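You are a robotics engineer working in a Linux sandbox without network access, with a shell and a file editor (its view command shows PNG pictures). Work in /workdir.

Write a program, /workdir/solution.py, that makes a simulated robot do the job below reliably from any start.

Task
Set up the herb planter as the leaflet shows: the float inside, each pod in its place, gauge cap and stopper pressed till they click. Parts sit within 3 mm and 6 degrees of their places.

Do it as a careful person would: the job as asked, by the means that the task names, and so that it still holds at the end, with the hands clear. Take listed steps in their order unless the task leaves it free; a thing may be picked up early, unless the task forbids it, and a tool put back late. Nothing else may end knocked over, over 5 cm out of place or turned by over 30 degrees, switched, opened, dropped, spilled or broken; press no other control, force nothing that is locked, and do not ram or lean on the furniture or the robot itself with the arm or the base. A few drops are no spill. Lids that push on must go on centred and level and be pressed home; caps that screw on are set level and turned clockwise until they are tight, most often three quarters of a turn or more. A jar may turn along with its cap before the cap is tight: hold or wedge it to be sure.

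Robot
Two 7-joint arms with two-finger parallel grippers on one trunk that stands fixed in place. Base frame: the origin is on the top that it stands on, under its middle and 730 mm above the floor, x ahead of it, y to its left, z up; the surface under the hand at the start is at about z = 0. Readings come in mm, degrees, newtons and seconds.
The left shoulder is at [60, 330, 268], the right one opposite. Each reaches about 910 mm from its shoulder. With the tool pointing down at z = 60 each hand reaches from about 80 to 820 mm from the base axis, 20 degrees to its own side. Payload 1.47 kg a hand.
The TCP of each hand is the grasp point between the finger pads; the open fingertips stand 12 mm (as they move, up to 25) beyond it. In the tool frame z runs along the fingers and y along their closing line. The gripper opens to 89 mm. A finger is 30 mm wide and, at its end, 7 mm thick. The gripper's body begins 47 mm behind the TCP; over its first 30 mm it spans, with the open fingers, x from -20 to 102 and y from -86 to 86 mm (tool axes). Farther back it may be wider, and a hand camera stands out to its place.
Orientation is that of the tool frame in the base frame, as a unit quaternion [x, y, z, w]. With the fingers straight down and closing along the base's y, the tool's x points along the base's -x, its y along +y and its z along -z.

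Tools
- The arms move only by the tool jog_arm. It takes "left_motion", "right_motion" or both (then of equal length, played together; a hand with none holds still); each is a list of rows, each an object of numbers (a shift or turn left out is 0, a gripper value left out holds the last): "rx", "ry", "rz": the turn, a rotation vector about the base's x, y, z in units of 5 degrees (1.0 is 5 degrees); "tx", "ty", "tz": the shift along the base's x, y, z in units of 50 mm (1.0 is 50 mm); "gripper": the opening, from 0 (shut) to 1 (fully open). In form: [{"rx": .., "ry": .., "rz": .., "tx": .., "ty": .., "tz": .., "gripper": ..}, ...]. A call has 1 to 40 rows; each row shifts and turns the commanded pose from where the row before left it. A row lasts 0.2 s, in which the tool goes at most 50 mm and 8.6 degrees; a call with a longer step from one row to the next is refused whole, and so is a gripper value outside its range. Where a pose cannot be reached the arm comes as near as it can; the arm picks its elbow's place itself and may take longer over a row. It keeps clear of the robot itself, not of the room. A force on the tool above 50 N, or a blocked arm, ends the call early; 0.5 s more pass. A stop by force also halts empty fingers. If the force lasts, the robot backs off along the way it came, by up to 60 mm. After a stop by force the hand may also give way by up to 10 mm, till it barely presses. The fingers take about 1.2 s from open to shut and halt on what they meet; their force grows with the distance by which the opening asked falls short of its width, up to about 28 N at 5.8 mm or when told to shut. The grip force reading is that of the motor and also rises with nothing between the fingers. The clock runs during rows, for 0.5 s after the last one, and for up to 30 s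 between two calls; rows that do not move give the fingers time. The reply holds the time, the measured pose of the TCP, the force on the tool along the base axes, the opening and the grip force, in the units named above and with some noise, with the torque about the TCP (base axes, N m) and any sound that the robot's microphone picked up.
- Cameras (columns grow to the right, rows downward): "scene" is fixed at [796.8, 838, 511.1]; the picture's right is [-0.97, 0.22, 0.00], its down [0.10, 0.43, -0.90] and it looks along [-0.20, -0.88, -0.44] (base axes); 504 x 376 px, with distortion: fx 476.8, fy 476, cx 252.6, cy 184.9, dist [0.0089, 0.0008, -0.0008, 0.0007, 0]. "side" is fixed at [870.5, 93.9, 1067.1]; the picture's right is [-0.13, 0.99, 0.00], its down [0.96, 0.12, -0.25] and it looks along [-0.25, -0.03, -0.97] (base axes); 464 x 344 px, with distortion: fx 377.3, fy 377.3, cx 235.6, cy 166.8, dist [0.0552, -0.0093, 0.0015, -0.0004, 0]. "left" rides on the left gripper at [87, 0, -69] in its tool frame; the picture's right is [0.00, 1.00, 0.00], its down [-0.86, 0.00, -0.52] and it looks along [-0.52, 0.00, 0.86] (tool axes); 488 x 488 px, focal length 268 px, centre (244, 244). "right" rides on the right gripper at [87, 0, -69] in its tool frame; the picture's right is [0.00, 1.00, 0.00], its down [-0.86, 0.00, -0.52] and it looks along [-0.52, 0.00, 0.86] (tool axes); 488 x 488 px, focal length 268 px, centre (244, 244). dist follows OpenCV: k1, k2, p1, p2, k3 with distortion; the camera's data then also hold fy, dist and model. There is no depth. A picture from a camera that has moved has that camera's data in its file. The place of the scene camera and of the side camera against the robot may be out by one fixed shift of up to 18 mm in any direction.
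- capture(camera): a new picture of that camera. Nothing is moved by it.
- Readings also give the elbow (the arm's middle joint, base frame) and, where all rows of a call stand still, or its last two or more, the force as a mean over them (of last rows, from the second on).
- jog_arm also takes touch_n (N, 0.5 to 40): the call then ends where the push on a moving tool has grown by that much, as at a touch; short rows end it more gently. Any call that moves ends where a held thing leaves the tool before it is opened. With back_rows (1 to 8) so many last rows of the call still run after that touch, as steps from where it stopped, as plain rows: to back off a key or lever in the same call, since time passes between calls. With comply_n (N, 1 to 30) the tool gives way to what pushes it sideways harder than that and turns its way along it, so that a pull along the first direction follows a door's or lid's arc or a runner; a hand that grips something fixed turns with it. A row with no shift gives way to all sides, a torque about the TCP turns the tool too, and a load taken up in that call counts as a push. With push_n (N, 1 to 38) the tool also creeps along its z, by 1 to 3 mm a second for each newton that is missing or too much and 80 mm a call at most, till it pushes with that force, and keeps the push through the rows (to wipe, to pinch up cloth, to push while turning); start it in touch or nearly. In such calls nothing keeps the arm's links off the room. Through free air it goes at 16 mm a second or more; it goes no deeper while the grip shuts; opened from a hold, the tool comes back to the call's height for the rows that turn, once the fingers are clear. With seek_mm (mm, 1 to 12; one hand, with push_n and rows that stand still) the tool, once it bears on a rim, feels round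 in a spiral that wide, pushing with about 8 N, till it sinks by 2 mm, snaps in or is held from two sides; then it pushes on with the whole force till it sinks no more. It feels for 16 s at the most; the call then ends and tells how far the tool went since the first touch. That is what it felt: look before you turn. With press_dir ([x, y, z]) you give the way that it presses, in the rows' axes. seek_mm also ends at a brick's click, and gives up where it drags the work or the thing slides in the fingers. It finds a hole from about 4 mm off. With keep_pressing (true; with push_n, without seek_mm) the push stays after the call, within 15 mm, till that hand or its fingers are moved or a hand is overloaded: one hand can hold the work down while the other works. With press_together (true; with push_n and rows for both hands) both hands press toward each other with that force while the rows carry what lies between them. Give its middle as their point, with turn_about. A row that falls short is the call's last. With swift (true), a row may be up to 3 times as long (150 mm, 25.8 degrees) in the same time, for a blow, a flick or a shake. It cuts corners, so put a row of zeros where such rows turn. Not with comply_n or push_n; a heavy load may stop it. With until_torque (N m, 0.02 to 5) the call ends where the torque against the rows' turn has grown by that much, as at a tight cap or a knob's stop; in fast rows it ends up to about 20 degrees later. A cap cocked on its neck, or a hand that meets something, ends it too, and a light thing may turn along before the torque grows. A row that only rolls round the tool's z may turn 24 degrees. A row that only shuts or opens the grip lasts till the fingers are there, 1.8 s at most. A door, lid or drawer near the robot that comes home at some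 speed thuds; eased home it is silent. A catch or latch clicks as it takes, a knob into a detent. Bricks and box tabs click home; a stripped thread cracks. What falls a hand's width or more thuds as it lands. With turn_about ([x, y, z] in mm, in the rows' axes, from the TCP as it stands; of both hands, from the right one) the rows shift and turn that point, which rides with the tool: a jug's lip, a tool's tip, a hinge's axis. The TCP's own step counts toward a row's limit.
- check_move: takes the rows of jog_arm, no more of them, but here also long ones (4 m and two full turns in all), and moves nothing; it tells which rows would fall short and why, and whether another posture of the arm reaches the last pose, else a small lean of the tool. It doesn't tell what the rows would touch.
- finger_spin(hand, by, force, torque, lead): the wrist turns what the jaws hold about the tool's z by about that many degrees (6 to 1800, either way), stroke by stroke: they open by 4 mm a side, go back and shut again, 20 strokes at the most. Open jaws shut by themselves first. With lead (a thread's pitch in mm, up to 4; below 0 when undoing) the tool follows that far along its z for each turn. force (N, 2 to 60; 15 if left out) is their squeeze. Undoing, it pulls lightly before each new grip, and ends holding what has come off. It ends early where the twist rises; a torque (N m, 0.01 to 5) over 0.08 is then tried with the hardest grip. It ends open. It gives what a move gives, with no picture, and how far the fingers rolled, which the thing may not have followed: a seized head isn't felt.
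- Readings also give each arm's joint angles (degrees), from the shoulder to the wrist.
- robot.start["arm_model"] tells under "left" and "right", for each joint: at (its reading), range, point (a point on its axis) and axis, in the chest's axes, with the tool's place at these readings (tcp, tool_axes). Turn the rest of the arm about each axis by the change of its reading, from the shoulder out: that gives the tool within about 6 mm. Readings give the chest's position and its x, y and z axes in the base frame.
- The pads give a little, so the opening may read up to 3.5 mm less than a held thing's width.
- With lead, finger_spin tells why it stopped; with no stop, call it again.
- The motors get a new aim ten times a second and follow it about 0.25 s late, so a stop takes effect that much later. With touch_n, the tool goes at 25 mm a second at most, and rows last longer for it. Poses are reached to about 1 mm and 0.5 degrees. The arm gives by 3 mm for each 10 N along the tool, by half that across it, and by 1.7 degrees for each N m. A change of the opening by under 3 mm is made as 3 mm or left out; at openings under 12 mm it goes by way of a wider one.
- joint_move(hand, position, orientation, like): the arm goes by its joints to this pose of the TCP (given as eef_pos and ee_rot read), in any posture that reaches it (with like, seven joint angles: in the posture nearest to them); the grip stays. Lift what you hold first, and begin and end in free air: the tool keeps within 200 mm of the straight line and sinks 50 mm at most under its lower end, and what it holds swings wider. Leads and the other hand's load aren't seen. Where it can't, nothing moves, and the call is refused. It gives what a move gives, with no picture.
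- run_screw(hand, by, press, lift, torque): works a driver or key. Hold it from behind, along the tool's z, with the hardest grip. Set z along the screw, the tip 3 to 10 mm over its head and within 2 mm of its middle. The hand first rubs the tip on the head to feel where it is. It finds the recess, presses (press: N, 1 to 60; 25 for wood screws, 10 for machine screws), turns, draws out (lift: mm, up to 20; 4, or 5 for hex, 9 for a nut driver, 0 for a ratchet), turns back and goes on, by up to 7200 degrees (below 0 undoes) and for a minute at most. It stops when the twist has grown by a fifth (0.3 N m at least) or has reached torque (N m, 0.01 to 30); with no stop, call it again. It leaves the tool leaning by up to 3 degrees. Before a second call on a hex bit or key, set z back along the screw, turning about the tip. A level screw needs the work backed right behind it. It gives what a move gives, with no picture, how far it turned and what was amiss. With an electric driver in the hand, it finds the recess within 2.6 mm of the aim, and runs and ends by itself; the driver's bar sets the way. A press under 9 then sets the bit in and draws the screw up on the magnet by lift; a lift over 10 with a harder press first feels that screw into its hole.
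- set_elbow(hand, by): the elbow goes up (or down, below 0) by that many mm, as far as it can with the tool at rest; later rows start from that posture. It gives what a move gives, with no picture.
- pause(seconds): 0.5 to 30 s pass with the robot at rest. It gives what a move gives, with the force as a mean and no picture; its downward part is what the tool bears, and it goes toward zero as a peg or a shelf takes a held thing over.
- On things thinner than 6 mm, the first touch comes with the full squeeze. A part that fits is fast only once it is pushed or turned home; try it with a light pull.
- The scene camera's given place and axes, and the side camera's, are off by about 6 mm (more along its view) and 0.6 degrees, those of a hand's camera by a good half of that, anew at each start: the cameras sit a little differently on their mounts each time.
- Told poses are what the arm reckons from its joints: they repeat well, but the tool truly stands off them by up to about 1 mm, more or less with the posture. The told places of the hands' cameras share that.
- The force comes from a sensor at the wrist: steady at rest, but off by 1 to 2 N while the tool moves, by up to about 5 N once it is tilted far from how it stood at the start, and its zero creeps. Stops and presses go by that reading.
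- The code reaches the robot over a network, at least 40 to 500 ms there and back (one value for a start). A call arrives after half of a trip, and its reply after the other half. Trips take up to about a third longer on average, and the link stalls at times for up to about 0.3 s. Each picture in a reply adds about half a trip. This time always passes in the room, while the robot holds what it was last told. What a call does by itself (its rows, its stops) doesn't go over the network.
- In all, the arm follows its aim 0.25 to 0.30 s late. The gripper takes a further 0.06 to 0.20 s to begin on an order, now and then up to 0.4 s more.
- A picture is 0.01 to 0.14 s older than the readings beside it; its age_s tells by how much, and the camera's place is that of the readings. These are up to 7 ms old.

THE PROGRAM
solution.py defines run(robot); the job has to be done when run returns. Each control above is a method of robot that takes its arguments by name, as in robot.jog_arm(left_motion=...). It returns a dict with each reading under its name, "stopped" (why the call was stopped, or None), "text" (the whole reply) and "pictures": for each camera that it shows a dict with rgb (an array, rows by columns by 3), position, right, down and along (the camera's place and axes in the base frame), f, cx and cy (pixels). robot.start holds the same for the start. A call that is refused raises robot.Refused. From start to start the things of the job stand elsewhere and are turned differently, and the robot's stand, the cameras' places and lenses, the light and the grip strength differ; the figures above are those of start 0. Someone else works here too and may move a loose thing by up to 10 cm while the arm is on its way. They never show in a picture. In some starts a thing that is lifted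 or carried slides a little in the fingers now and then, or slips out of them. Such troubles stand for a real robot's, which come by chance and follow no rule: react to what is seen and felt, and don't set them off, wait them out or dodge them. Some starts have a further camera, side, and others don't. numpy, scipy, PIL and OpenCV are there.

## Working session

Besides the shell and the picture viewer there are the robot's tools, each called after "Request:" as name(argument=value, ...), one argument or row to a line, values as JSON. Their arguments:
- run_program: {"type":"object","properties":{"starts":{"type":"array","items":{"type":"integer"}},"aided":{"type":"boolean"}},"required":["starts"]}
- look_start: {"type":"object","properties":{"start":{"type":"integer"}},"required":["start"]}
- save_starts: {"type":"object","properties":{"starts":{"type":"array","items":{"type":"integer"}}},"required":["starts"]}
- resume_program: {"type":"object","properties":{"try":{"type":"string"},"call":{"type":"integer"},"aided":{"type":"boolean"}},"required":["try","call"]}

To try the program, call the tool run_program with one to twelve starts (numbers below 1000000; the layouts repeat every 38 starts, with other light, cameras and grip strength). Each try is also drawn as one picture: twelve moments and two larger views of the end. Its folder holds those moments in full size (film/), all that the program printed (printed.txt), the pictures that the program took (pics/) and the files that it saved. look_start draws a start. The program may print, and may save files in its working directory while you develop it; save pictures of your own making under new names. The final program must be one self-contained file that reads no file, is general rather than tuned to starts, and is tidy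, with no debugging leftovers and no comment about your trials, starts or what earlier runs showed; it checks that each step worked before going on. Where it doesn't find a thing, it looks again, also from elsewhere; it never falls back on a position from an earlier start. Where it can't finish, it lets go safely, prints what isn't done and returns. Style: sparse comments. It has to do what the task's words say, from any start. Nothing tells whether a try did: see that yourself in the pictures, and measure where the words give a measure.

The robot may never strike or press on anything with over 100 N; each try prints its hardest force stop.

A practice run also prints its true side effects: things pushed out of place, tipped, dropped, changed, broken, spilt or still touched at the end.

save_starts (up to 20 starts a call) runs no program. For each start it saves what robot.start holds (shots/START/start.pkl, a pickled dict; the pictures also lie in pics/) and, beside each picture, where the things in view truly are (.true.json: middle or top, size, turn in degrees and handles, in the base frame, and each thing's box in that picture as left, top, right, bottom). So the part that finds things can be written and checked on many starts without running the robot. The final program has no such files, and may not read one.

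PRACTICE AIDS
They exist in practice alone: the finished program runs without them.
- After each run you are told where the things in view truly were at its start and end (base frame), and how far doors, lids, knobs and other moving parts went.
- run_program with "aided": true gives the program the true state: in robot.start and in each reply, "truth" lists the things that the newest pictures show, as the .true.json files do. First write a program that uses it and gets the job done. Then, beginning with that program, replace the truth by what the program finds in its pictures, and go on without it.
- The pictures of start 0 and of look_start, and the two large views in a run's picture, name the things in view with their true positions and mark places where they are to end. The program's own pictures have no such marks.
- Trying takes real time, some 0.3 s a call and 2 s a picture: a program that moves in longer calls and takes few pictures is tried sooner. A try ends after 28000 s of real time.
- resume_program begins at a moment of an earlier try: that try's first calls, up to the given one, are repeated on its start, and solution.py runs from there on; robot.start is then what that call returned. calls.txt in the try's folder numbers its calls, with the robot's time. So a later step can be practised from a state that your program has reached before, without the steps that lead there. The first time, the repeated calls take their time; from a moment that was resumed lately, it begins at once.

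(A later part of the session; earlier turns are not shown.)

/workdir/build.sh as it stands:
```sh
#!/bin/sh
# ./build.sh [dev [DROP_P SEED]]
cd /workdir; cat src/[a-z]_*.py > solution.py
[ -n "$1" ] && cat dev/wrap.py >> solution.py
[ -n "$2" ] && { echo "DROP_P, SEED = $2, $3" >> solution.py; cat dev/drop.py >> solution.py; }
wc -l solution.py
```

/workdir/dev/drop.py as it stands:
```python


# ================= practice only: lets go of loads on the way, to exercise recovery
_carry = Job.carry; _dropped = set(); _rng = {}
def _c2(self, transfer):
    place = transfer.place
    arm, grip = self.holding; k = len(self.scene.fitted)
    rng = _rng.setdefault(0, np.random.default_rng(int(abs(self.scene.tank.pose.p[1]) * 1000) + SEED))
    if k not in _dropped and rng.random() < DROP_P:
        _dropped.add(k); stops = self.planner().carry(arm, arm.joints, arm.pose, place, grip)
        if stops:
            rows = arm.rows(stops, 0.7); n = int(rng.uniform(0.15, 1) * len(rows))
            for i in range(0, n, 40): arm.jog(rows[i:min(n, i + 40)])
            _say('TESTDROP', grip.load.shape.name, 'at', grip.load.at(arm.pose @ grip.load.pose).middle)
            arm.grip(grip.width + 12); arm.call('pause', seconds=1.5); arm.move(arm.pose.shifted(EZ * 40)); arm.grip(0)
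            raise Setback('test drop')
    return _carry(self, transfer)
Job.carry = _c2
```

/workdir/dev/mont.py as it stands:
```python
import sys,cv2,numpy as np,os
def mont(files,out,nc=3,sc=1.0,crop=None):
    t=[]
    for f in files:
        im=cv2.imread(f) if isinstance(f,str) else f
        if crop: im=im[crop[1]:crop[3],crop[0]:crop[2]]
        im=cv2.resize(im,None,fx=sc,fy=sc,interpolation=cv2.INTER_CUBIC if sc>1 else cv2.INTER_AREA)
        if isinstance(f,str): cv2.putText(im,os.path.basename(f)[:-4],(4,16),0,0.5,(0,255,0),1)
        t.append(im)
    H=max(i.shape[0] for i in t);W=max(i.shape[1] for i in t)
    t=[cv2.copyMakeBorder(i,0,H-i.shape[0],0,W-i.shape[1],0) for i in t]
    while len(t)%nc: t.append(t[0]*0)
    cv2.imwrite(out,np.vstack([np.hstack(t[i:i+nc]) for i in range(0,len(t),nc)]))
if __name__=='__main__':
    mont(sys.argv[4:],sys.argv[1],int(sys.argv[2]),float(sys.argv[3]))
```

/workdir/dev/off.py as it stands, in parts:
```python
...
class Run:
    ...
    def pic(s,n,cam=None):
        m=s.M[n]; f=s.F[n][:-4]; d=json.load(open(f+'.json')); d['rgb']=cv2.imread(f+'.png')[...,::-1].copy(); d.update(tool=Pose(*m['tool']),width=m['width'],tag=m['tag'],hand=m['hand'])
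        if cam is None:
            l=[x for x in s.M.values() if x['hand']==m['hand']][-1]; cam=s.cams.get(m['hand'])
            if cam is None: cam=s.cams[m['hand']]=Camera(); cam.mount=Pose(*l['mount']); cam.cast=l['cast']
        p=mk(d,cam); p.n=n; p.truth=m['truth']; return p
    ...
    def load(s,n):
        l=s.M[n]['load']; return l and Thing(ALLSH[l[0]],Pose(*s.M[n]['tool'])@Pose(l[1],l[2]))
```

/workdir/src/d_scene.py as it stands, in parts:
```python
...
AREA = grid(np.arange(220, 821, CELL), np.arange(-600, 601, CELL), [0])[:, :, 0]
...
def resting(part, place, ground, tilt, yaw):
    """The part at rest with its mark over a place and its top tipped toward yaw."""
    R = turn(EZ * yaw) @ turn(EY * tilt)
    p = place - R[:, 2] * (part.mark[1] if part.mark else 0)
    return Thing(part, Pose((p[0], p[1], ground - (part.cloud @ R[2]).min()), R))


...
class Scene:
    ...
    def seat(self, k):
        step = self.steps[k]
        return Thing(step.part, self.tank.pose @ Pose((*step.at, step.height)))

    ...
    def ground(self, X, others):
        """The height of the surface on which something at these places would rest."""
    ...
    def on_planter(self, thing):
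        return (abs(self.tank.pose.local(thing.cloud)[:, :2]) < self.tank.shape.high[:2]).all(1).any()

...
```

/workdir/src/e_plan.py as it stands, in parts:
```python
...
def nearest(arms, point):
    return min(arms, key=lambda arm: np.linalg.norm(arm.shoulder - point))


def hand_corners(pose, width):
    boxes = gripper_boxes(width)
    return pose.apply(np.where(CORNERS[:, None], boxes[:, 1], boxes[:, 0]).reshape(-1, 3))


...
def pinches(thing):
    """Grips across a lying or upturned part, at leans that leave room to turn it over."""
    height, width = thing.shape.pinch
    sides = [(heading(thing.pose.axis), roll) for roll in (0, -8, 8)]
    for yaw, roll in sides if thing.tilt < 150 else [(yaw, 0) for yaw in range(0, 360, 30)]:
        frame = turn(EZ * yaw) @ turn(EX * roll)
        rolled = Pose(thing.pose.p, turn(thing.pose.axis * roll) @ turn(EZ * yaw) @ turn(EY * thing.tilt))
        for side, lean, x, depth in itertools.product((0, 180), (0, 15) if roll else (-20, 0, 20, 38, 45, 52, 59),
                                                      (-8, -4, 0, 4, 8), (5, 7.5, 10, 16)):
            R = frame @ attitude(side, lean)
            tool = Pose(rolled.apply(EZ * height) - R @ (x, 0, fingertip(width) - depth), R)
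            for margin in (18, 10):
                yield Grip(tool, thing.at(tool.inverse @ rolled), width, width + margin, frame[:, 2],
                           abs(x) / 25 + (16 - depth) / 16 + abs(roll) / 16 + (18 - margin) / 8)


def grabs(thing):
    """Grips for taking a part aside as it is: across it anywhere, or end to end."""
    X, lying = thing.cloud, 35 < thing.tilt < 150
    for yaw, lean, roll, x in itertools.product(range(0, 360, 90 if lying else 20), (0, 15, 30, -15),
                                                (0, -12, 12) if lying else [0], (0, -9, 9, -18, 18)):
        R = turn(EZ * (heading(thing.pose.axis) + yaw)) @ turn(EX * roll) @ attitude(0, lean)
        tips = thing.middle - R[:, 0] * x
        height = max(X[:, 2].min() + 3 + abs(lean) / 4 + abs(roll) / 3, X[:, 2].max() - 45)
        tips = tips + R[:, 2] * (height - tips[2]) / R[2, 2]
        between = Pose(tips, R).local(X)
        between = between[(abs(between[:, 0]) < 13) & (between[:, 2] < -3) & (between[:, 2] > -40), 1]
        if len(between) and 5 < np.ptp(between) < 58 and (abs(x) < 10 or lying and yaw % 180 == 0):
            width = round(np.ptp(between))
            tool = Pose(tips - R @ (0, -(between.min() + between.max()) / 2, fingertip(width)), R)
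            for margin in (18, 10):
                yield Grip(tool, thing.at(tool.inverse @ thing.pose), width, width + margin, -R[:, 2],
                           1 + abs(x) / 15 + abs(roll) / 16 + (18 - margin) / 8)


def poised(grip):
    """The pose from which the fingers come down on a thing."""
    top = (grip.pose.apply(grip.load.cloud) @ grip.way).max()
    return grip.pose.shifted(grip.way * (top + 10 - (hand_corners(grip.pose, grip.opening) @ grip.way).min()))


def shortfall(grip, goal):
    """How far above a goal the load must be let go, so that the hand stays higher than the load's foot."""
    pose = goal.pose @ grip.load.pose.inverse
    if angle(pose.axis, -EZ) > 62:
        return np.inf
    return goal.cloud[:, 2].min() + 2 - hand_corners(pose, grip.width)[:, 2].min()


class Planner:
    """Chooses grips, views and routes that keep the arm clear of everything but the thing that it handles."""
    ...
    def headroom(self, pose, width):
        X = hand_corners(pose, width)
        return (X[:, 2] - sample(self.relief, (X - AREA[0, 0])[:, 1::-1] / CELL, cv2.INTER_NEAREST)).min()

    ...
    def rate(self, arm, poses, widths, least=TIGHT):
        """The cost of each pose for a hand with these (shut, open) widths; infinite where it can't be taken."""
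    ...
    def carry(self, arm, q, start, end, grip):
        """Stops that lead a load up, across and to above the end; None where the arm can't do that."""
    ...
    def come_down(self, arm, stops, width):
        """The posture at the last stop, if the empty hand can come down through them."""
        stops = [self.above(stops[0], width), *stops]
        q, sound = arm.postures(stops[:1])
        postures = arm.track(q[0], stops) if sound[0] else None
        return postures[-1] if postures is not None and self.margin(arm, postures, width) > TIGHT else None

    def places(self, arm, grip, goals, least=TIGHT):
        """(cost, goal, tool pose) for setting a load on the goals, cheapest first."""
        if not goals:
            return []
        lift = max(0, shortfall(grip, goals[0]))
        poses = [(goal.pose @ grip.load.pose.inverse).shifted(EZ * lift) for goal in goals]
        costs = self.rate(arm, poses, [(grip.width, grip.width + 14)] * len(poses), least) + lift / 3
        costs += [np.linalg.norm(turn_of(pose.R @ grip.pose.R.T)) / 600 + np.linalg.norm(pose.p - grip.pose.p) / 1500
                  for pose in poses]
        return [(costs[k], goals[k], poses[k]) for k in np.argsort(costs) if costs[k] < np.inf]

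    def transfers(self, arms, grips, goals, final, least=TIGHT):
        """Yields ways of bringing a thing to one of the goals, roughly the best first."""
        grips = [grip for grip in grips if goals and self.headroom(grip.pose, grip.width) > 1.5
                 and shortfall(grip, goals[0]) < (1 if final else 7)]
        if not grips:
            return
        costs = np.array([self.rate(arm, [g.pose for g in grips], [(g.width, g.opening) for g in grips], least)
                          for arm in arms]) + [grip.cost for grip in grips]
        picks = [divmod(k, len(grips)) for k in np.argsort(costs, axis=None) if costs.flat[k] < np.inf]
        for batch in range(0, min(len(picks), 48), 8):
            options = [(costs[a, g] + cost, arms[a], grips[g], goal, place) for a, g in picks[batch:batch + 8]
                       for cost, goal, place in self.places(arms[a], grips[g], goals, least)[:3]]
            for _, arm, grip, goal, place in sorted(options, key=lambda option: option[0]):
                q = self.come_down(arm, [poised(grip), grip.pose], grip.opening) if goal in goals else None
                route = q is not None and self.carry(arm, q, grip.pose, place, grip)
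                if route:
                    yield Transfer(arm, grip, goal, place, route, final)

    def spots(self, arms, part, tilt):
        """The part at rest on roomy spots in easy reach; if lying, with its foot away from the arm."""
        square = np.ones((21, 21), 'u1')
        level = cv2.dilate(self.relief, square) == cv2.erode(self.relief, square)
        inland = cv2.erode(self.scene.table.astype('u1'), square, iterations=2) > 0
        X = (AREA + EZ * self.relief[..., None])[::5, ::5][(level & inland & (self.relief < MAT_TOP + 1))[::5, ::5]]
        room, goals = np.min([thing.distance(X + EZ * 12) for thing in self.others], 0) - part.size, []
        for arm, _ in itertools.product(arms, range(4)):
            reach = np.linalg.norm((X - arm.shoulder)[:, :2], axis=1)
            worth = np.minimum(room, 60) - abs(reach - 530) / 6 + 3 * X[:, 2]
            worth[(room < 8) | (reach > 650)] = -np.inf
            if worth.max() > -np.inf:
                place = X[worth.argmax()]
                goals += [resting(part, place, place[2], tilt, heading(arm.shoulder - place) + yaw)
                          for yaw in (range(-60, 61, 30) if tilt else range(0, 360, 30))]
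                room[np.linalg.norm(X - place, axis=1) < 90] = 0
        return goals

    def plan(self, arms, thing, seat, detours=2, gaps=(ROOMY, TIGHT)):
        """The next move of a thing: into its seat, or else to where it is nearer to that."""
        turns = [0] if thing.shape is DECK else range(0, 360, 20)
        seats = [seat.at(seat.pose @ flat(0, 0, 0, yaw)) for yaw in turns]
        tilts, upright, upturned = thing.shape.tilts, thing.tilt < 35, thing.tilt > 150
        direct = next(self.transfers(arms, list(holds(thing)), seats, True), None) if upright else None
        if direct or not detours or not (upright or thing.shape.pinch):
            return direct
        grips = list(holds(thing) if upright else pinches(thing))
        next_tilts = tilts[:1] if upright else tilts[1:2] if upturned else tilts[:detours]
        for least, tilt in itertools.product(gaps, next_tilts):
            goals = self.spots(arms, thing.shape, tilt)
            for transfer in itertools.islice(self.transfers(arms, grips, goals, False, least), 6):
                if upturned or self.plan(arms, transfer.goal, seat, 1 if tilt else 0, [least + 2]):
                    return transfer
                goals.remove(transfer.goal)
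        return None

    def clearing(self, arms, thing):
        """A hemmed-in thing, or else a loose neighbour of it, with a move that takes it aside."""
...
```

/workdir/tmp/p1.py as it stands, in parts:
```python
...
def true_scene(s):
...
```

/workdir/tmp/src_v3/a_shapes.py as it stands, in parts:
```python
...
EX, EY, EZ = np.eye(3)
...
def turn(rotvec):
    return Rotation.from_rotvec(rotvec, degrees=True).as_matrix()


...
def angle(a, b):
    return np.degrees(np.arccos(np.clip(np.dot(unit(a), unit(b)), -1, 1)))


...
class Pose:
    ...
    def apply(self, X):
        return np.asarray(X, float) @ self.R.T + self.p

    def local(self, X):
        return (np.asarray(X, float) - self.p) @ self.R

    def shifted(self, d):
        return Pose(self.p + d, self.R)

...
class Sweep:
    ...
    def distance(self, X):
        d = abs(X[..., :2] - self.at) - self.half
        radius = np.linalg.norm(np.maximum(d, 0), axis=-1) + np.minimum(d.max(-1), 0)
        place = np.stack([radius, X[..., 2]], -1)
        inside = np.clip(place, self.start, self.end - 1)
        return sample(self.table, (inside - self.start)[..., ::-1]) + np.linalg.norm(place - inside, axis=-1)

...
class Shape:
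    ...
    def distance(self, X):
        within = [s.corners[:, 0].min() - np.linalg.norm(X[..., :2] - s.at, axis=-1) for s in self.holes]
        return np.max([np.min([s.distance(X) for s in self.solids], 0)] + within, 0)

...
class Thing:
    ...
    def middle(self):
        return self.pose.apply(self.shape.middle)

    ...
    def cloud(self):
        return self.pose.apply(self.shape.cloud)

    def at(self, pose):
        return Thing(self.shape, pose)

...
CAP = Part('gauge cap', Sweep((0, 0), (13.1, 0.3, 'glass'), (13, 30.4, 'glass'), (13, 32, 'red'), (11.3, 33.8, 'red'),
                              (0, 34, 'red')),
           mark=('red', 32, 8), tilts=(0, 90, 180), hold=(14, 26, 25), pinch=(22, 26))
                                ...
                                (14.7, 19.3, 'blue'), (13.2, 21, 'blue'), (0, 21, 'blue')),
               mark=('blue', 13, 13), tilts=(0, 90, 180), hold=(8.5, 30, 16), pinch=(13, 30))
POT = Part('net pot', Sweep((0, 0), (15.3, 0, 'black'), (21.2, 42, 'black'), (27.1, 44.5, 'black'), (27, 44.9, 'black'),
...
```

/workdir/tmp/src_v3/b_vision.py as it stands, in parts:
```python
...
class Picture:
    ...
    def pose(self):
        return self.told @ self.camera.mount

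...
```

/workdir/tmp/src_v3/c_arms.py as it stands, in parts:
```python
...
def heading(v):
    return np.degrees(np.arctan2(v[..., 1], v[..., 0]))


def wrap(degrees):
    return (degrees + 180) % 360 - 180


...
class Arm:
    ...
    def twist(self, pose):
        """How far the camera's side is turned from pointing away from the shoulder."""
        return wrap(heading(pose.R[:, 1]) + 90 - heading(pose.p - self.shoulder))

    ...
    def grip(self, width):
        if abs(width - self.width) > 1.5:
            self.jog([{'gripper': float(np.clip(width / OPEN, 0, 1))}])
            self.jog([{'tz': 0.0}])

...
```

```bash
cd /workdir && python - <<'E'
def rep(f,old,new):
    s=open(f).read(); assert s.count(old)==1,(f,old,s.count(old)); open(f,'w').write(s.replace(old,new))
P='src/e_plan.py'
rep(P,'''    X, lying = thing.cloud, 35 < thing.tilt < 150
''','''    X, lying, toward = thing.cloud, 35 < thing.tilt < 150, heading(thing.pose.axis)
    unspun = Pose(thing.pose.p, turn(EZ * toward) @ turn(EY * thing.tilt))
''')
rep(P,"R = turn(EZ * (heading(thing.pose.axis) + yaw))","R = turn(EZ * (toward + yaw))")
rep(P,"thing.at(tool.inverse @ thing.pose), width, width + margin, -R[:, 2],","thing.at(tool.inverse @ unspun), width, width + margin, -R[:, 2],")
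rep(P,"if tilt else range(0, 360, 30))]","if tilt % 180 else range(0, 360, 30))]")
E
cat > tmp/p3.py <<'E'
__name__='x'; exec(open('tmp/p1.py').read())
seed,N=map(int,sys.argv[1:3]); only=list(map(int,sys.argv[3:])); ok=0
for i in only or range(N):
    rng=np.random.default_rng(seed*1000+i); s=rng.integers(38); K=rng.choice([0,2,2,3,3,4,5,6,7,8,9,10,11,12])
    rd=pickle.load(open(f'shots/{s}/start.pkl','rb')); arms=[Arm(None,rd,h) for h in ('left','right')]; sc=true_scene(s); t0=time.time()
    for k in range(K): sc.loose.remove([t for t in sc.loose if t.shape is sc.steps[k].part][0]); sc.fitted[k]=sc.seat(k)
    part=sc.steps[K].part; th=[t for t in sc.loose if t.shape is part][0]; sc.loose.remove(th)
    while True:
        tilt=rng.choice(part.tilts); pl=sc.tank.pose.apply((rng.uniform(-220,220),rng.uniform(-130,130),0)); c=resting(part,pl,0,tilt,rng.uniform(0,360))
        g=sc.ground(c.cloud,sc.things)
        if np.ptp(g)>0 or g[0]>8 or not sc.table[tuple(((c.middle-AREA[0,0])[:2]//3).astype(int))]: continue
        c=c.at(c.pose.shifted(EZ*g[0])); d=min(t.distance(c.cloud).min() for t in sc.things); dw=sc.tank.distance(c.cloud).min()
        if d>0 and dw<35 and not sc.on_planter(c): break
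    th=c; sc.loose.append(th); o=''; loc=sc.tank.pose.local(th.middle)[:2].round(); hd=wrap(heading(th.pose.axis)-90)
    for _ in range(7):
        t=th; tr=Planner(sc,th).plan(arms,th,sc.seat(K))
        if not tr: t,tr=Planner(sc).clearing(arms,th); o+='FAIL' if not tr else 'aside' if t is th else 'clear'
        if not tr: break
        o+=tr.arm.side[0]+'%.0f'%angle(tr.grip.pose.axis,-EZ)+('' if tr.final else '>')
        if tr.final: ok+=1; break
        t.pose=tr.goal.pose
    if not (tr and tr.final) or 'aside' in o or only: print(i,s,K,part.name,tilt,loc,'hd%.0f wall %.0f'%(hd,dw),o,'%.0fs'%(time.time()-t0),flush=True)
print('ok',ok,'of',N)
E
(OMP_NUM_THREADS=1 timeout 560 python tmp/p3.py 1 60 > tmp/o1.txt 2>&1 &  OMP_NUM_THREADS=1 timeout 560 python tmp/p3.py 2 60 > tmp/o2.txt 2>&1; wait); cat tmp/o1.txt tmp/o2.txt
```

```text
0 7 6 net pot 180 [-13. -77.] hd100 wall 0 asider0>r59>r20>r0 6s
3 11 2 gauge cap 180 [91. 94.] hd50 wall 31 asidel0>l59>l52>l0 6s
5 16 2 gauge cap 180 [107. -87.] hd-165 wall 24 asidel0>l59>l0>l45>l0 8s
7 2 0 float 90 [197. -20.] hd-19 wall 21 asidel0>l0>l45>l0 13s
8 13 2 gauge cap 180 [151. -26.] hd-82 wall 4 asidel0>r59>r0>r59>r0 7s
11 10 3 stopper 180 [-111.  -90.] hd93 wall 26 asider0>asider0>asider0>asider0>asider0>asider0>asider0> 18s
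16 24 3 stopper 180 [160.  51.] hd100 wall 12 asidel15>asidel0>asidel0>asidel0>asidel0>asidel0>asidel0> 18s
19 12 3 stopper 90 [-160.   58.] hd-108 wall 14 asider15>r0>r59>r0 7s
20 32 7 basil pod 84 [-31.  97.] hd180 wall 31 asider19>r52>r0 4s
23 9 3 stopper 180 [-175.  -40.] hd161 wall 26 clearr0>asider0>asider0>asider0>asider0>asider0>asider0> 20s
26 23 2 gauge cap 0 [-77. -64.] hd-90 wall 2 clearl0>asider15>r0 4s
35 7 3 stopper 180 [154.   7.] hd41 wall 4 asidel0>asidel0>asidel0>asidel0>asidel0>asidel0>asidel0> 17s
36 14 3 stopper 180 [79. 90.] hd-74 wall 26 asidel0>asidel0>asidel0>asidel0>asidel0>asidel0>asidel0> 18s
37 15 3 stopper 90 [-33. -73.] hd172 wall 8 asider0>r59>r0 3s
38 16 3 stopper 180 [-155.   39.] hd-10 wall 6 asider0>asider0>asider0>asider0>asider0>asider0>asider0> 17s
40 11 10 dome 90 [172.   3.] hd-67 wall 4 asidel15>l52>l0 3s
46 0 2 gauge cap 180 [159. -62.] hd114 wall 17 asidel0>l59>r45>r0 8s
52 24 3 stopper 90 [-152.    5.] hd-90 wall 3 asider0>r0>r59>r0 5s
ok 54 of 60
1 0 4 net pot 180 [  7. 103.] hd130 wall 27 asider0>r59>r38>r0 6s
3 30 3 stopper 180 [-158.  -77.] hd-4 wall 24 asider0>asider0>asider0>asider0>asider0>asider0>asider0> 20s
10 29 3 stopper 180 [-79. -67.] hd-141 wall 3 clearr0>asider0>asider0>asider0>asider0>asider0>asider0> 19s
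12 32 3 stopper 180 [ 76. -66.] hd29 wall 2 asidel0>asidel0>asidel0>asidel0>asidel0>asidel0>asidel0> 17s
13 18 3 stopper 90 [-88. -70.] hd10 wall 4 clearr0>asider15>r45>r0 7s
20 1 5 net pot 75 [169.  -5.] hd98 wall 5 clearl0>FAIL 3s
22 26 3 stopper 180 [-183.  -13.] hd-30 wall 34 asider0>asider0>asidel0>asidel0>asidel0>asidel0>asidel0> 18s
23 17 2 gauge cap 0 [-170.  -15.] hd-90 wall 22 asider30>r0 3s
28 21 4 net pot 180 [-88. -84.] hd-7 wall 7 asider0>r59>r38>r0 4s
32 14 6 net pot 75 [-105. -100.] hd154 wall 19 asider12>r38>r0 4s
47 12 5 net pot 180 [ 80. 112.] hd-73 wall 35 asidel0>l59>l20>l0 7s
49 3 3 stopper 180 [-137.  -85.] hd-27 wall 22 asider0>asider0>asider0>asider0>asider0>asider0>asider0> 17s
51 19 6 net pot 180 [115. -93.] hd-98 wall 16 asidel0>l59>l45>l0 8s
56 19 10 dome 180 [ 31. -88.] hd24 wall 13 asider0>r45>r52>r0 12s
59 15 3 stopper 180 [140. -82.] hd90 wall 19 asidel15>asidel0>asidel0>asidel0>asidel0>asidel0>asidel0> 17s
ok 53 of 60
```

```bash
cd /workdir && python - <<'E'
def rep(f,old,new):
    s=open(f).read(); assert s.count(old)==1,(f,old,s.count(old)); open(f,'w').write(s.replace(old,new))
P='src/e_plan.py'
rep(P,"5 < np.ptp(between) < 58","5 < np.ptp(between) < 68")
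rep(P,'''        for side, lean, x, depth in itertools.product((0, 180), (0, 15) if roll else (-20, 0, 20, 38, 45, 52, 59),
                                                      (-8, -4, 0, 4, 8), (5, 7.5, 10, 16)):
''','''        leans = (0, 15) if roll else (-20, 0, 20, 31, 38, 45, 52, 59)
        for side, lean, x, depth in itertools.product((0, 180), leans, (-8, -4, 0, 4, 8), (5, 7.5, 10, 16)):
''')
rep(P,'''    return goal.cloud[:, 2].min() + 2 - hand_corners(pose, grip.width)[:, 2].min()
''','''    return max(0, goal.cloud[:, 2].min() + 2 - hand_corners(pose, grip.width)[:, 2].min())
''')
rep(P,"lift = max(0, shortfall(grip, goals[0]))","lift = shortfall(grip, goals[0])")
rep(P,"* len(poses), least) + lift / 3\n","* len(poses), least)\n")
rep(P,"< (1 if final else 7)]","< (1 if final else 11)]")
rep(P,"for arm in arms]) + [grip.cost for grip in grips]","for arm in arms]) + [g.cost + shortfall(g, goals[0]) / 3 for g in grips]")
rep('src/a_shapes.py',"pinch=(13, 30)","pinch=(11, 30)")
E
(OMP_NUM_THREADS=1 timeout 570 python tmp/p3.py 1 100 > tmp/o1.txt 2>&1 &  OMP_NUM_THREADS=1 timeout 570 python tmp/p3.py 2 100 > tmp/o2.txt 2>&1; wait); cat tmp/o1.txt tmp/o2.txt | grep -E "FAIL|> [0-9]+s|^ok|stopper 180|Error"
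```

```text
23 9 3 stopper 180 [-175.  -40.] hd161 wall 26 asider0>r45>r45>r0 6s
35 7 3 stopper 180 [154.   7.] hd41 wall 4 asidel0>l45>l59>l0 5s
38 16 3 stopper 180 [-155.   39.] hd-10 wall 6 asider0>r45>r0>r59>r0 7s
70 4 3 stopper 180 [-177.   36.] hd160 wall 28 asidel30>l45>l20>l59>l0 10s
73 16 3 stopper 180 [-23. -70.] hd32 wall 6 clearl0>asidel0>l45>l0>l45>l0 9s
93 32 9 thyme pod 84 [165. -17.] hd100 wall 10 FAIL 1s
ok 99 of 100
10 29 3 stopper 180 [-79. -67.] hd-141 wall 3 clearr0>asider0>r45>r0>r45>r0 11s
12 32 3 stopper 180 [ 76. -66.] hd29 wall 2 asidel0>l45>r59>r0 5s
59 15 3 stopper 180 [140. -82.] hd90 wall 19 asidel15>l45>l59>l0 7s
63 4 3 stopper 180 [121. -85.] hd153 wall 21 asidel0>l45>l20>l59>l0 8s
72 25 3 stopper 180 [-168.   18.] hd134 wall 18 asidel30>l45>r59>r0 6s
81 23 3 stopper 180 [ 87. -97.] hd177 wall 33 asidel0>l45>l0>l45>l0 7s
88 6 3 stopper 180 [-101.  -69.] hd-137 wall 4 asider0>r45>r0>r52>r0 7s
ok 100 of 100
```

```bash
cd /workdir && grep -B4 -A1 "pot has moved" runs/020_start103/trace.txt | cut -c1-160; python - <<'E'
exec(open('dev/off.py').read())
r=Run('020_start103')
for n,m in r.M.items():
    if 380<n<425 and m['truth']:
        t=[x for x in m['truth'] if 'pot' in x['name'] and x['centre'][1]<-150 and x['centre'][1]>-260 and 'mat' not in x['name']]
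        if t and n<400: print(n,m['tag'],m['tool'][0].round(),[(np.round(x['centre']),x.get('tilt')) for x in t])
E
(OMP_NUM_THREADS=1 timeout 500 python tmp/p1.py $(seq 0 18) > tmp/o1.txt 2>&1 &  OMP_NUM_THREADS=1 timeout 500 python tmp/p1.py $(seq 19 37) > tmp/o2.txt 2>&1; wait); cat tmp/o1.txt tmp/o2.txt | wc -l; cat tmp/o1.txt tmp/o2.txt | grep -E "FAIL|CLEAR|Error|g[0-4]\)" | cut -c1-250; head -3 tmp/o1.txt | cut -c1-250
```

```text
 381     confirm q0.79 [-0.3  0.7 -0. ] tilt 0.0 err[ 0.2 -0.4 -0.5]
 381     confirm q0.80 [-0.5  0.9 -0.3] tilt 0.8 err[ 0.2 -0.4 -0.5]
 381 == step 5 net pot t=612 real 735 cpu 108
 388 take net pot@[ 468.8 -210.1   35.5] t0 q0.60 err[ 0.8 -0.1 -0.5] right lean 0->0 twist 29->11 gap 20 
 393 SETBACK the net pot has moved
 393 recover
381 confirm [496.  30. 156.] [(array([ 468., -210.,   36.]), 0)]
386 advance [ 471. -216.  155.] [(array([ 468., -210.,   36.]), 0)]
388 advance [ 470. -204.  155.] [(array([ 468., -210.,   36.]), 0)]
393 take [ 469. -210.   93.] [(array([ 548., -189.,   30.]), 75)]
397 survey [381. 474. 270.] [(array([ 548., -189.,   30.]), 75)]
399 survey [381. 294. 270.] [(array([ 548., -189.,   30.]), 75)]
38
31 r8 r FAIL[706. 194.  21.] l r r r l12 l l l l l15 10s
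0 l8 r l>r45>r l8 r r r l l l r l l 11s
1 r8 r l>l45>l r16 r r r l l l l l l 9s
2 r r r20>r45>r l8 r r r l6 l r l l l 10s
```

```bash
cd /workdir && cat tmp/p1.py
```

```text
exec(open('dev/off.py').read())
TT=pickle.load(open('tmp/T.pkl','rb')); np.random.seed(1)
def true_scene(s):
    sc=Scene(); T=true_things(TT[s])
    for t in T:
        if t.shape is MAT: sc.mat=t
        elif t.shape is TANK: sc.tank=t
    for yaw in (90,270):
        sc.mat.pose=flat(*sc.mat.pose.p[:2],0,yaw)
        if sc.mat.pose.apply((*RACK_AT,0))[1]>0: break
    sc.rack=Thing(RACK,sc.mat.pose); lt=([t for t in TT[s] if 'leaflet' in t['name']]+[dict(centre=(220,0),yaw=90)])[0]
    sc.leaflet=Thing(LEAFLET,flat(*lt['centre'][:2],0,lt['yaw'])@Pose((0,-92,2),turn(EX*62)))
    m=sc.mat.pose.local(AREA); pg=sc.leaflet.pose.local(AREA); sc.table=(abs(m[...,0])<460)&(m[...,1]>-190)&((abs(pg[...,0])>212)|(pg[...,1]<-3))
    for t in T:
        if t.shape in (MAT,TANK): continue
        c=np.array(t.t['centre'])
        if t.shape is CAP or t.t['tilt']>45:
            R=turn(EZ*np.random.uniform(0,360))@turn(EY*t.shape.tilts[1]); t.pose=Pose(c-R@t.shape.middle,R); t.pose=t.pose.shifted(-EZ*sc.air_under(t,[]))
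        elif t.t['tilt']>5:
            g=sc.ground(t.cloud,[]); t.pose=sc.tipped(t,heading((g.mean()-g)@(t.cloud-t.middle)),15,[]).pose
        sc.loose.append(t)
    return sc
if __name__=='__main__':
  for s in map(int,sys.argv[1:]):
    rd=pickle.load(open(f'shots/{s}/start.pkl','rb')); arms=[Arm(None,rd,h) for h in ('left','right')]; sc=true_scene(s); out=[]; t0=time.time()
    for k,st in enumerate(sc.steps):
        c=[t for t in sc.loose if t.shape is st.part]
        if not c: out.append('NONE'); continue
        th=c[0]; o=''
        for _ in range(5):
            pl=Planner(sc,th); tr=pl.plan(arms,th,sc.seat(k))
            if not tr: o+='FAIL%s'%th.middle.round(); break
            lean=angle(tr.grip.pose.axis,-EZ); g=pl.gaps(tr.grip.pose,tr.grip.opening,pl.clouds).min()
            o+=tr.arm.side[0]+('%.0f'%lean if lean>1 else '')+('(g%.0f)'%g if g<8 else '')+('' if tr.final else '>')
            if tr.final: break
            th.pose=tr.goal.pose
        sc.loose.remove(th); sc.fitted[k]=sc.seat(k); out.append(o)
    print(s,' '.join(out),'%.0fs'%(time.time()-t0),flush=True)
```

```bash
cd /workdir && cat > tmp/p2.py <<'E'
__name__='x'; exec(open('tmp/p1.py').read())
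for s in map(int,sys.argv[1:]):
    rd=pickle.load(open(f'shots/{s}/start.pkl','rb')); arms=[Arm(None,rd,h) for h in ('left','right')]; t0=time.time(); out=[]
    for yaw in range(0,360,45):
        sc=true_scene(s)
        for k in (0,1): sc.loose.remove([t for t in sc.loose if t.shape is sc.steps[k].part][0]); sc.fitted[k]=sc.seat(k)
        th=[t for t in sc.loose if t.shape is CAP][0]; c=th.middle
        R=turn(EZ*yaw)@turn(EY*90); th.pose=Pose(c-R@th.shape.middle,R); o=''
        for _ in range(7):
            t=th; tr=Planner(sc,th).plan(arms,th,sc.seat(2))
            if not tr: t,tr=Planner(sc).clearing(arms,th); o+='FAIL' if not tr else 'aside' if t is th else 'clear'
            if not tr: break
            o+=tr.arm.side[0]+'%.0f'%angle(tr.grip.pose.axis,-EZ)+('' if tr.final else '>')
            if tr.final: break
            t.pose=tr.goal.pose
        out.append(o)
    print(s,' '.join(out),'%.0fs'%(time.time()-t0),flush=True)
E
(OMP_NUM_THREADS=1 timeout 570 python tmp/p2.py 31 $(seq 0 17) > tmp/o1.txt 2>&1 &  OMP_NUM_THREADS=1 timeout 570 python tmp/p2.py $(seq 18 30) $(seq 32 37) > tmp/o2.txt 2>&1; wait); cat tmp/o1.txt tmp/o2.txt | wc -l; cat tmp/o1.txt tmp/o2.txt | grep -E "FAIL|aside|clear|Error|> " | cut -c1-220
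```

```text
33
31 l20>l59>l0 l0>l59>l0 l52>l0 l0>l59>l0 l0>l52>l0 asidel0>l0>l52>l0 asidel0>l0>l52>l0 l0>l0>l59>l0 44s
0 l8>l52>l0 asidel12>l0>l52>l0 asidel0>l0>l52>l0 l0>l52>l0 asidel0>asidel0>l0>l52>l0 asidel12>l45>l0 asidel0>l45>l0 l8>l52>l0 51s
4 l20>l59>l0 l0>l59>l0 l0>l59>l0 l0>l0>l59>l0 asidel0>l0>l45>l0 l52>l0 asidel0>l0>l45>l0 l0>l59>l0 44s
5 l0>l59>l0 l0>l59>l0 l0>l59>l0 asidel0>asidel0>l0>l45>l0 asidel0>asidel0>l45>l0 asidel0>asidel0>l45>l0 l0>l52>l0 l0>l52>l0 53s
6 l17>l45>r0 asidel15>l45>r0 r38>r52>r0 asidel15>asidel0>l0>l45>r0 l8>l45>r0 r45>r0 r59>r0 l17>l45>r0 49s
10 r20>r52>r0 r20>r45>r0 l52>l0 l45>l0 r45>r0 r52>r0 r52>r0 asider15>r52>r0 28s
25 r0>r52>r0 asider0>asider0>asider0>r0>r45>r0 l52>l0 r45>r0 r52>r0 r52>r0 r52>r0 r0>r52>r0 36s
28 asidel0>asidel0>l0>l52>l0 asidel0>asidel0>l0>l52>l0 l45>r0 l0>l52>l0 l0>l52>l0 l45>r0 l0>l52>l0 l20>r45>r0 53s
34 l20>r52>r0 asidel15>l0>l52>l0 l59>l0 l0>l45>l0 r0>r45>r0 r0>r52>r0 r52>r0 l20>r52>r0 38s
```

```bash
cd /workdir && cat > tmp/p4.py <<'E'
__name__='x'; exec(open('tmp/p1.py').read())
for s,yaw in ((25,45),(5,135),(28,0)):
    rd=pickle.load(open(f'shots/{s}/start.pkl','rb')); arms=[Arm(None,rd,h) for h in ('left','right')]; sc=true_scene(s)
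    for k in (0,1): sc.loose.remove([t for t in sc.loose if t.shape is sc.steps[k].part][0]); sc.fitted[k]=sc.seat(k)
    th=[t for t in sc.loose if t.shape is CAP][0]; c=th.middle; R=turn(EZ*yaw)@turn(EY*90); th.pose=Pose(c-R@th.shape.middle,R)
    for _ in range(3):
        pl=Planner(sc,th); print(s,'at',th.middle.round(),'hd %.0f'%heading(th.pose.axis))
        goals=pl.spots(arms,CAP,90); grips=list(pinches(th))
        for tr in itertools.islice(pl.transfers(arms,grips,goals,False,7),6):
            print('    ',tr.arm.side,tr.goal.middle.round(),'rel %.0f'%wrap(heading(tr.goal.pose.axis)-heading(tr.arm.shoulder-tr.goal.middle)),bool(pl.plan(arms,tr.goal,sc.seat(2),1,[9])),end=';'); goals.remove(tr.goal)
        print()
        tr=pl.plan(arms,th,sc.seat(2))
        if tr: break
        t,tr=Planner(sc).clearing(arms,th); t.pose=tr.goal.pose
E
python tmp/p4.py | cut -c1-330
```

```text
25 at [ 708. -130.   21.] hd 45
     right [ 651. -175.   21.] rel -59 False;     right [ 634. -267.   21.] rel -59 False;     right [ 602. -358.   21.] rel -59 False;     right [ 655. -169.   21.] rel -29 False;     right [ 654. -161.   21.] rel 0 False;     right [ 639. -261.   21.] rel -29 False;
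25 at [ 634. -267.   21.] hd 128
     right [ 639. -261.   21.] rel -29 False;     right [ 634. -267.   21.] rel -59 False;     right [ 640. -253.   21.] rel 0 False;     right [ 651. -175.   21.] rel -59 False;     right [ 602. -358.   21.] rel -59 False;     right [ 608. -353.   21.] rel -29 False;
25 at [ 655. -169.   21.] hd 166
     right [ 655. -169.   21.] rel -29 False;     right [ 654. -161.   21.] rel 0 False;     right [ 640. -253.   21.] rel 0 False;     right [ 639. -261.   21.] rel -29 False;     right [ 650. -154.   21.] rel 29 False;     right [ 651. -175.   21.] rel -59 False;
5 at [668. 177.  21.] hd 135
     left [681. 185.  21.] rel -29 False;     left [685. 192.  21.] rel 0 False;     left [712. 277.  21.] rel -29 False;     left [684. 200.  21.] rel 29 False;     left [715. 284.  21.] rel 0 False;     left [675. 181.  21.] rel -59 False;
5 at [712. 277.  21.] hd 146
     left [712. 277.  21.] rel -29 False;     left [715. 284.  21.] rel 0 False;     left [685. 192.  21.] rel 0 False;     left [653. 353.  21.] rel -29 False;     left [681. 185.  21.] rel -29 False;     left [713. 292.  21.] rel 29 False;
5 at [655. 361.  21.] hd -177
     left [655. 361.  21.] rel 0 False;     left [653. 353.  21.] rel -29 False;     left [653. 368.  21.] rel 29 False;     left [715. 284.  21.] rel 0 False;     left [715. 437.  21.] rel 0 True;     left [713. 292.  21.] rel 29 False;
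28 at [724. 203.  21.] hd 0
     left [663. 347.  21.] rel -59 False;     left [662. 373.  21.] rel 59 False;     left [572. 287.  21.] rel -59 False;     left [573. 313.  21.] rel 59 False;     left [615. 464.  21.] rel 59 False;     left [668. 368.  21.] rel 29 False;
28 at [663. 347.  21.] hd 123
     left [668. 353.  21.] rel -29 False;     left [663. 347.  21.] rel -59 False;     left [670. 361.  21.] rel -0 False;     left [572. 287.  21.] rel -59 False;     left [662. 373.  21.] rel 59 False;     left [578. 292.  21.] rel -29 False;
28 at [578. 292.  21.] hd 147
     left [578. 292.  21.] rel -29 False;     left [668. 353.  21.] rel -29 False;     left [670. 361.  21.] rel -0 False;     left [580. 299.  21.] rel 0 True;     left [578. 307.  21.] rel 29 False;     left [572. 287.  21.] rel -59 False;
```

```bash
cd /workdir && cat > tmp/p4.py <<'E'
__name__='x'; exec(open('tmp/p1.py').read())
for s,at in ((25,(654,-161)),(25,(640,-253)),(5,(685,192)),(5,(655,361)),(28,(670,361))):
    rd=pickle.load(open(f'shots/{s}/start.pkl','rb')); arms=[Arm(None,rd,h) for h in ('left','right')]; sc=true_scene(s)
    for k in (0,1): sc.loose.remove([t for t in sc.loose if t.shape is sc.steps[k].part][0]); sc.fitted[k]=sc.seat(k)
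    th=[t for t in sc.loose if t.shape is CAP][0]; arm=nearest(arms,np.r_[at,0]); th.pose=resting(CAP,np.r_[at,0.],8,90,heading(arm.shoulder-np.r_[at,0])).pose
    pl=Planner(sc,th); goals=pl.spots(arms,CAP,0); G=[g for g in pinches(th) if pl.headroom(g.pose,g.width)>1.5 and shortfall(g,goals[0])<11]
    c=pl.rate(arm,[g.pose for g in G],[(g.width,g.opening) for g in G],9)+[g.cost+shortfall(g,goals[0])/3 for g in G]; o=[k for k in np.argsort(c) if c[k]<np.inf]
    print(s,at,len(G),len(o),'spots',sorted({tuple(g.pose.p[:2].round().astype(int).tolist()) for g in goals})[:8])
    for k in o[:100:12]:
        g=G[k]; P=pl.places(arm,g,goals,9); q=pl.come_down(arm,[poised(g),g.pose],g.opening)
        print('   rank',o.index(k),'lean %.0f twist %.0f'%(angle(g.pose.axis,-EZ),arm.twist(g.pose)),'places',len(P),'down',q is not None,'carry',[bool(pl.carry(arm,q,g.pose,p[2],g)) for p in P[:3]] if q is not None else '')
E
python tmp/p4.py | cut -c1-200
```

```text
25 (654, -161) 10 0 spots [(370, 135), (565, 165), (595, -435), (595, -345), (595, 255), (625, -255), (640, -165), (670, 195)]
25 (640, -253) 14 0 spots [(370, 135), (565, 165), (595, -435), (595, -345), (595, 255), (625, -255), (640, -165), (670, 195)]
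5 (685, 192) 14 0 spots [(610, -120), (625, -30), (640, -300), (640, 360), (655, -210), (670, 195), (700, 285), (700, 435)]
5 (655, 361) 14 0 spots [(610, -120), (625, -30), (640, -300), (640, 360), (655, -210), (670, 195), (700, 285), (700, 435)]
28 (670, 361) 14 0 spots [(385, -120), (565, 300), (595, -240), (610, 450), (640, -75), (655, -165), (655, 360), (670, -300)]
```

```bash
cd /workdir && python - <<'E'
def rep(f,old,new):
    s=open(f).read(); assert s.count(old)==1,(f,old,s.count(old)); open(f,'w').write(s.replace(old,new))
P='src/e_plan.py'
rep(P,"itertools.islice(self.transfers(arms, grips, goals, False, least), 6)","self.transfers(arms, grips, goals, False, least)")
rep(P,"itertools.product(arms, range(4))","itertools.product(arms, range(5))")
E
(OMP_NUM_THREADS=1 timeout 570 python tmp/p2.py 31 0 4 5 6 > tmp/o1.txt 2>&1 &  OMP_NUM_THREADS=1 timeout 570 python tmp/p2.py 10 25 28 34 37 > tmp/o2.txt 2>&1; wait); cat tmp/o1.txt tmp/o2.txt | cut -c1-220
```

```text
31 l20>l59>l0 l0>l59>l0 l52>l0 l0>l59>l0 l0>l45>l0 l0>l45>l0 l0>l45>l0 l20>l59>l0 45s
0 l8>l59>l0 asidel12>l0>l59>l0 asidel0>l0>l59>l0 l0>l59>l0 l0>l59>l0 asidel12>l45>l0 asidel0>l45>l0 l8>l59>l0 53s
4 l20>l59>l0 l0>l59>l0 l0>l59>l0 l0>l59>l0 l0>l45>l0 l52>l17 l20>l45>l0 l0>l59>l0 46s
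5 l0>l59>l0 l0>l59>l0 l0>l59>l0 l0>l59>l0 l20>l45>l17 l20>l45>l17 l0>l52>l17 l0>l52>l17 38s
6 r17>r59>r0 asidel15>l45>r0 r38>r52>r0 l17>l45>r0 l8>l45>r0 r45>r0 r59>r0 l17>l45>r0 69s
10 r20>r52>r0 r20>r45>r0 l52>l17 l45>l17 r45>r0 r52>r0 r52>r0 l20>l52>l17 43s
25 r0>r52>r0 r0>r52>r0 l52>l0 r0>r52>r0 r52>r0 r52>r0 r52>r0 r0>r52>r0 26s
28 l20>r45>r0 l20>r45>r0 l0>l52>l17 l0>l52>l17 l0>l52>l17 l45>l17 l0>l52>l17 l20>r45>r0 39s
34 r20>r52>r0 r0>r52>r0 l59>l0 r0>r52>r0 r0>r52>r0 r0>r52>r0 r52>r0 r0>r52>r0 42s
37 l0>l59>l0 l0>l59>l0 l0>l52>l0 l0>l52>l0 l0>l52>l0 l0>l52>l0 l45>l0 l0>l52>l0 36s
```

```bash
cd /workdir && ./build.sh dev 0.3 2
```

```text
1823 solution.py
```

Request:
run_program(
  starts=[107],
  aided=true,
)

```text
start 107: the program ran to its end; ended at 751 s after 381 calls; force stops 0; side effects: none; picture: runs/021_start107/film.png
truly, at the start (base frame, mm): level float middle [730.0, -211.0, 48.0], turned -148.0 degrees; green planter deck middle [645.0, -290.0, 18.0], turned 90.0 degrees; black net pot middle [525.0, -406.0, 36.0], turned 73.0 degrees; purple basil pod middle [719.0, 103.0, 47.0], turned -136.0 degrees; clear dome middle [605.0, 167.0, 34.0], turned 42.0 degrees; black net pot middle [504.0, -317.0, 36.0], turned -99.0 degrees; yellow mint pod middle [289.0, 362.0, 39.0], turned 49.0 degrees; clear dome middle [601.0, 257.0, 34.0], turned -177.0 degrees; black net pot middle [619.0, -95.0, 36.0], turned -75.0 degrees; orange thyme pod middle [521.0, 261.0, 47.0], turned 22.0 degrees; clear dome middle [674.0, 409.0, 31.0], turned -104.0 degrees; gauge cap middle [706.0, 194.0, 21.0], turned 172.0 degrees; blue filler stopper middle [728.0, 289.0, 19.0], turned -65.0 degrees; herb planter leaflet middle [246.0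, -120.0, 133.0], turned 92.0 degrees; white planter tank middle [495.0, -25.0, 38.0], turned 90.0 degrees; brown potting mat middle [585.0, -25.0, 12.0], turned 90.0 degrees
truly, at the end (base frame, mm): level float middle [473.0, -133.0, 53.0], turned -139.0 degrees; green planter deck middle [599.0, -211.0, 45.0], turned 92.0 degrees; black net pot middle [525.0, -406.0, 36.0], turned 73.0 degrees; purple basil pod middle [719.0, 103.0, 47.0], turned -136.0 degrees; clear dome middle [605.0, 167.0, 34.0], turned 42.0 degrees; black net pot middle [504.0, -317.0, 36.0], turned -99.0 degrees; yellow mint pod middle [289.0, 362.0, 39.0], turned 49.0 degrees; clear dome middle [601.0, 257.0, 34.0], turned -177.0 degrees; black net pot middle [616.0, -93.0, 36.0], turned -79.0 degrees; orange thyme pod middle [521.0, 261.0, 47.0], turned 22.0 degrees; clear dome middle [674.0, 409.0, 31.0], turned -104.0 degrees; gauge cap middle [706.0, 194.0, 21.0], turned 172.0 degrees; blue filler stopper middle [728.0, 289.0, 19.0], turned -65.0 degrees; herb planter leaflet middle [246.0, -120.0, 133.0], turned 92.0 degrees
truly, parts that move: pizza box lid flap turns from 90 (shut) to 0 (open) degrees: 0 at the start, 0 to 0 on the way, 0 at the end
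Trying again: test drop
Trying again: the deck is not to be seen
Trying again: the deck is not to be seen
Trying again: the deck is not to be seen
Trying again: the deck is not to be seen
Trying again: a part has left its place
Trying again: the deck is not to be seen
Trying again: the deck is not to be seen
Trying again: a part has left its place
Trying again: the deck is not to be seen
Not done: deck not in place, gauge cap not in place, stopper not in place, net pot not in place, net pot not in place, net pot not in place, basil pod not in place, mint pod not in place, thyme pod not in place, dome not in place, dome not in place, dome not in place
```

```bash
cd /workdir && grep -E "deck" runs/021_start107/trace.txt | cut -c1-130 | head -12; python - <<'E'
exec(open('dev/off.py').read())
r=Run('021_start107'); ns=[n for n,m in r.M.items() if m['tag']=='survey' and m['hand']=='right'][6:12]; print(ns)
print([ (x['centre'],x.get('tilt')) for n in ns for x in r.M[n]['truth'] if 'deck' in x['name']][:1])
mont([cv2.resize(r.pic(n).rgb[...,::-1],None,fx=.8,fy=.8) for n in ns[1:5]],'tmp/a.png',4)
E
```

```text
       deck@[ 644.4 -291.    18. ] t0 q0.93 err[-0.6 -1.  -0. ] 
  83 == step 1 deck t=182 real 167 cpu 58
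  87 take deck@[ 644.6 -290.9   18. ] t0 q0.82 err[-0.4 -0.9 -0. ] right lean 0->0 twist -2->-33 gap 20 
  99 TESTDROP deck at [ 599.1 -211.5  134.5]
 137 == step 1 deck t=270 real 248 cpu 79
 137 SETBACK the deck is not to be seen
 163 == step 1 deck t=325 real 291 cpu 91
 163 SETBACK the deck is not to be seen
 189 == step 1 deck t=376 real 333 cpu 105
 189 SETBACK the deck is not to be seen
 215 == step 1 deck t=426 real 377 cpu 118
 215 SETBACK the deck is not to be seen
[127, 129, 131, 133, 135, 137]
[([599.0, -211.0, 45.0], 12)]
```

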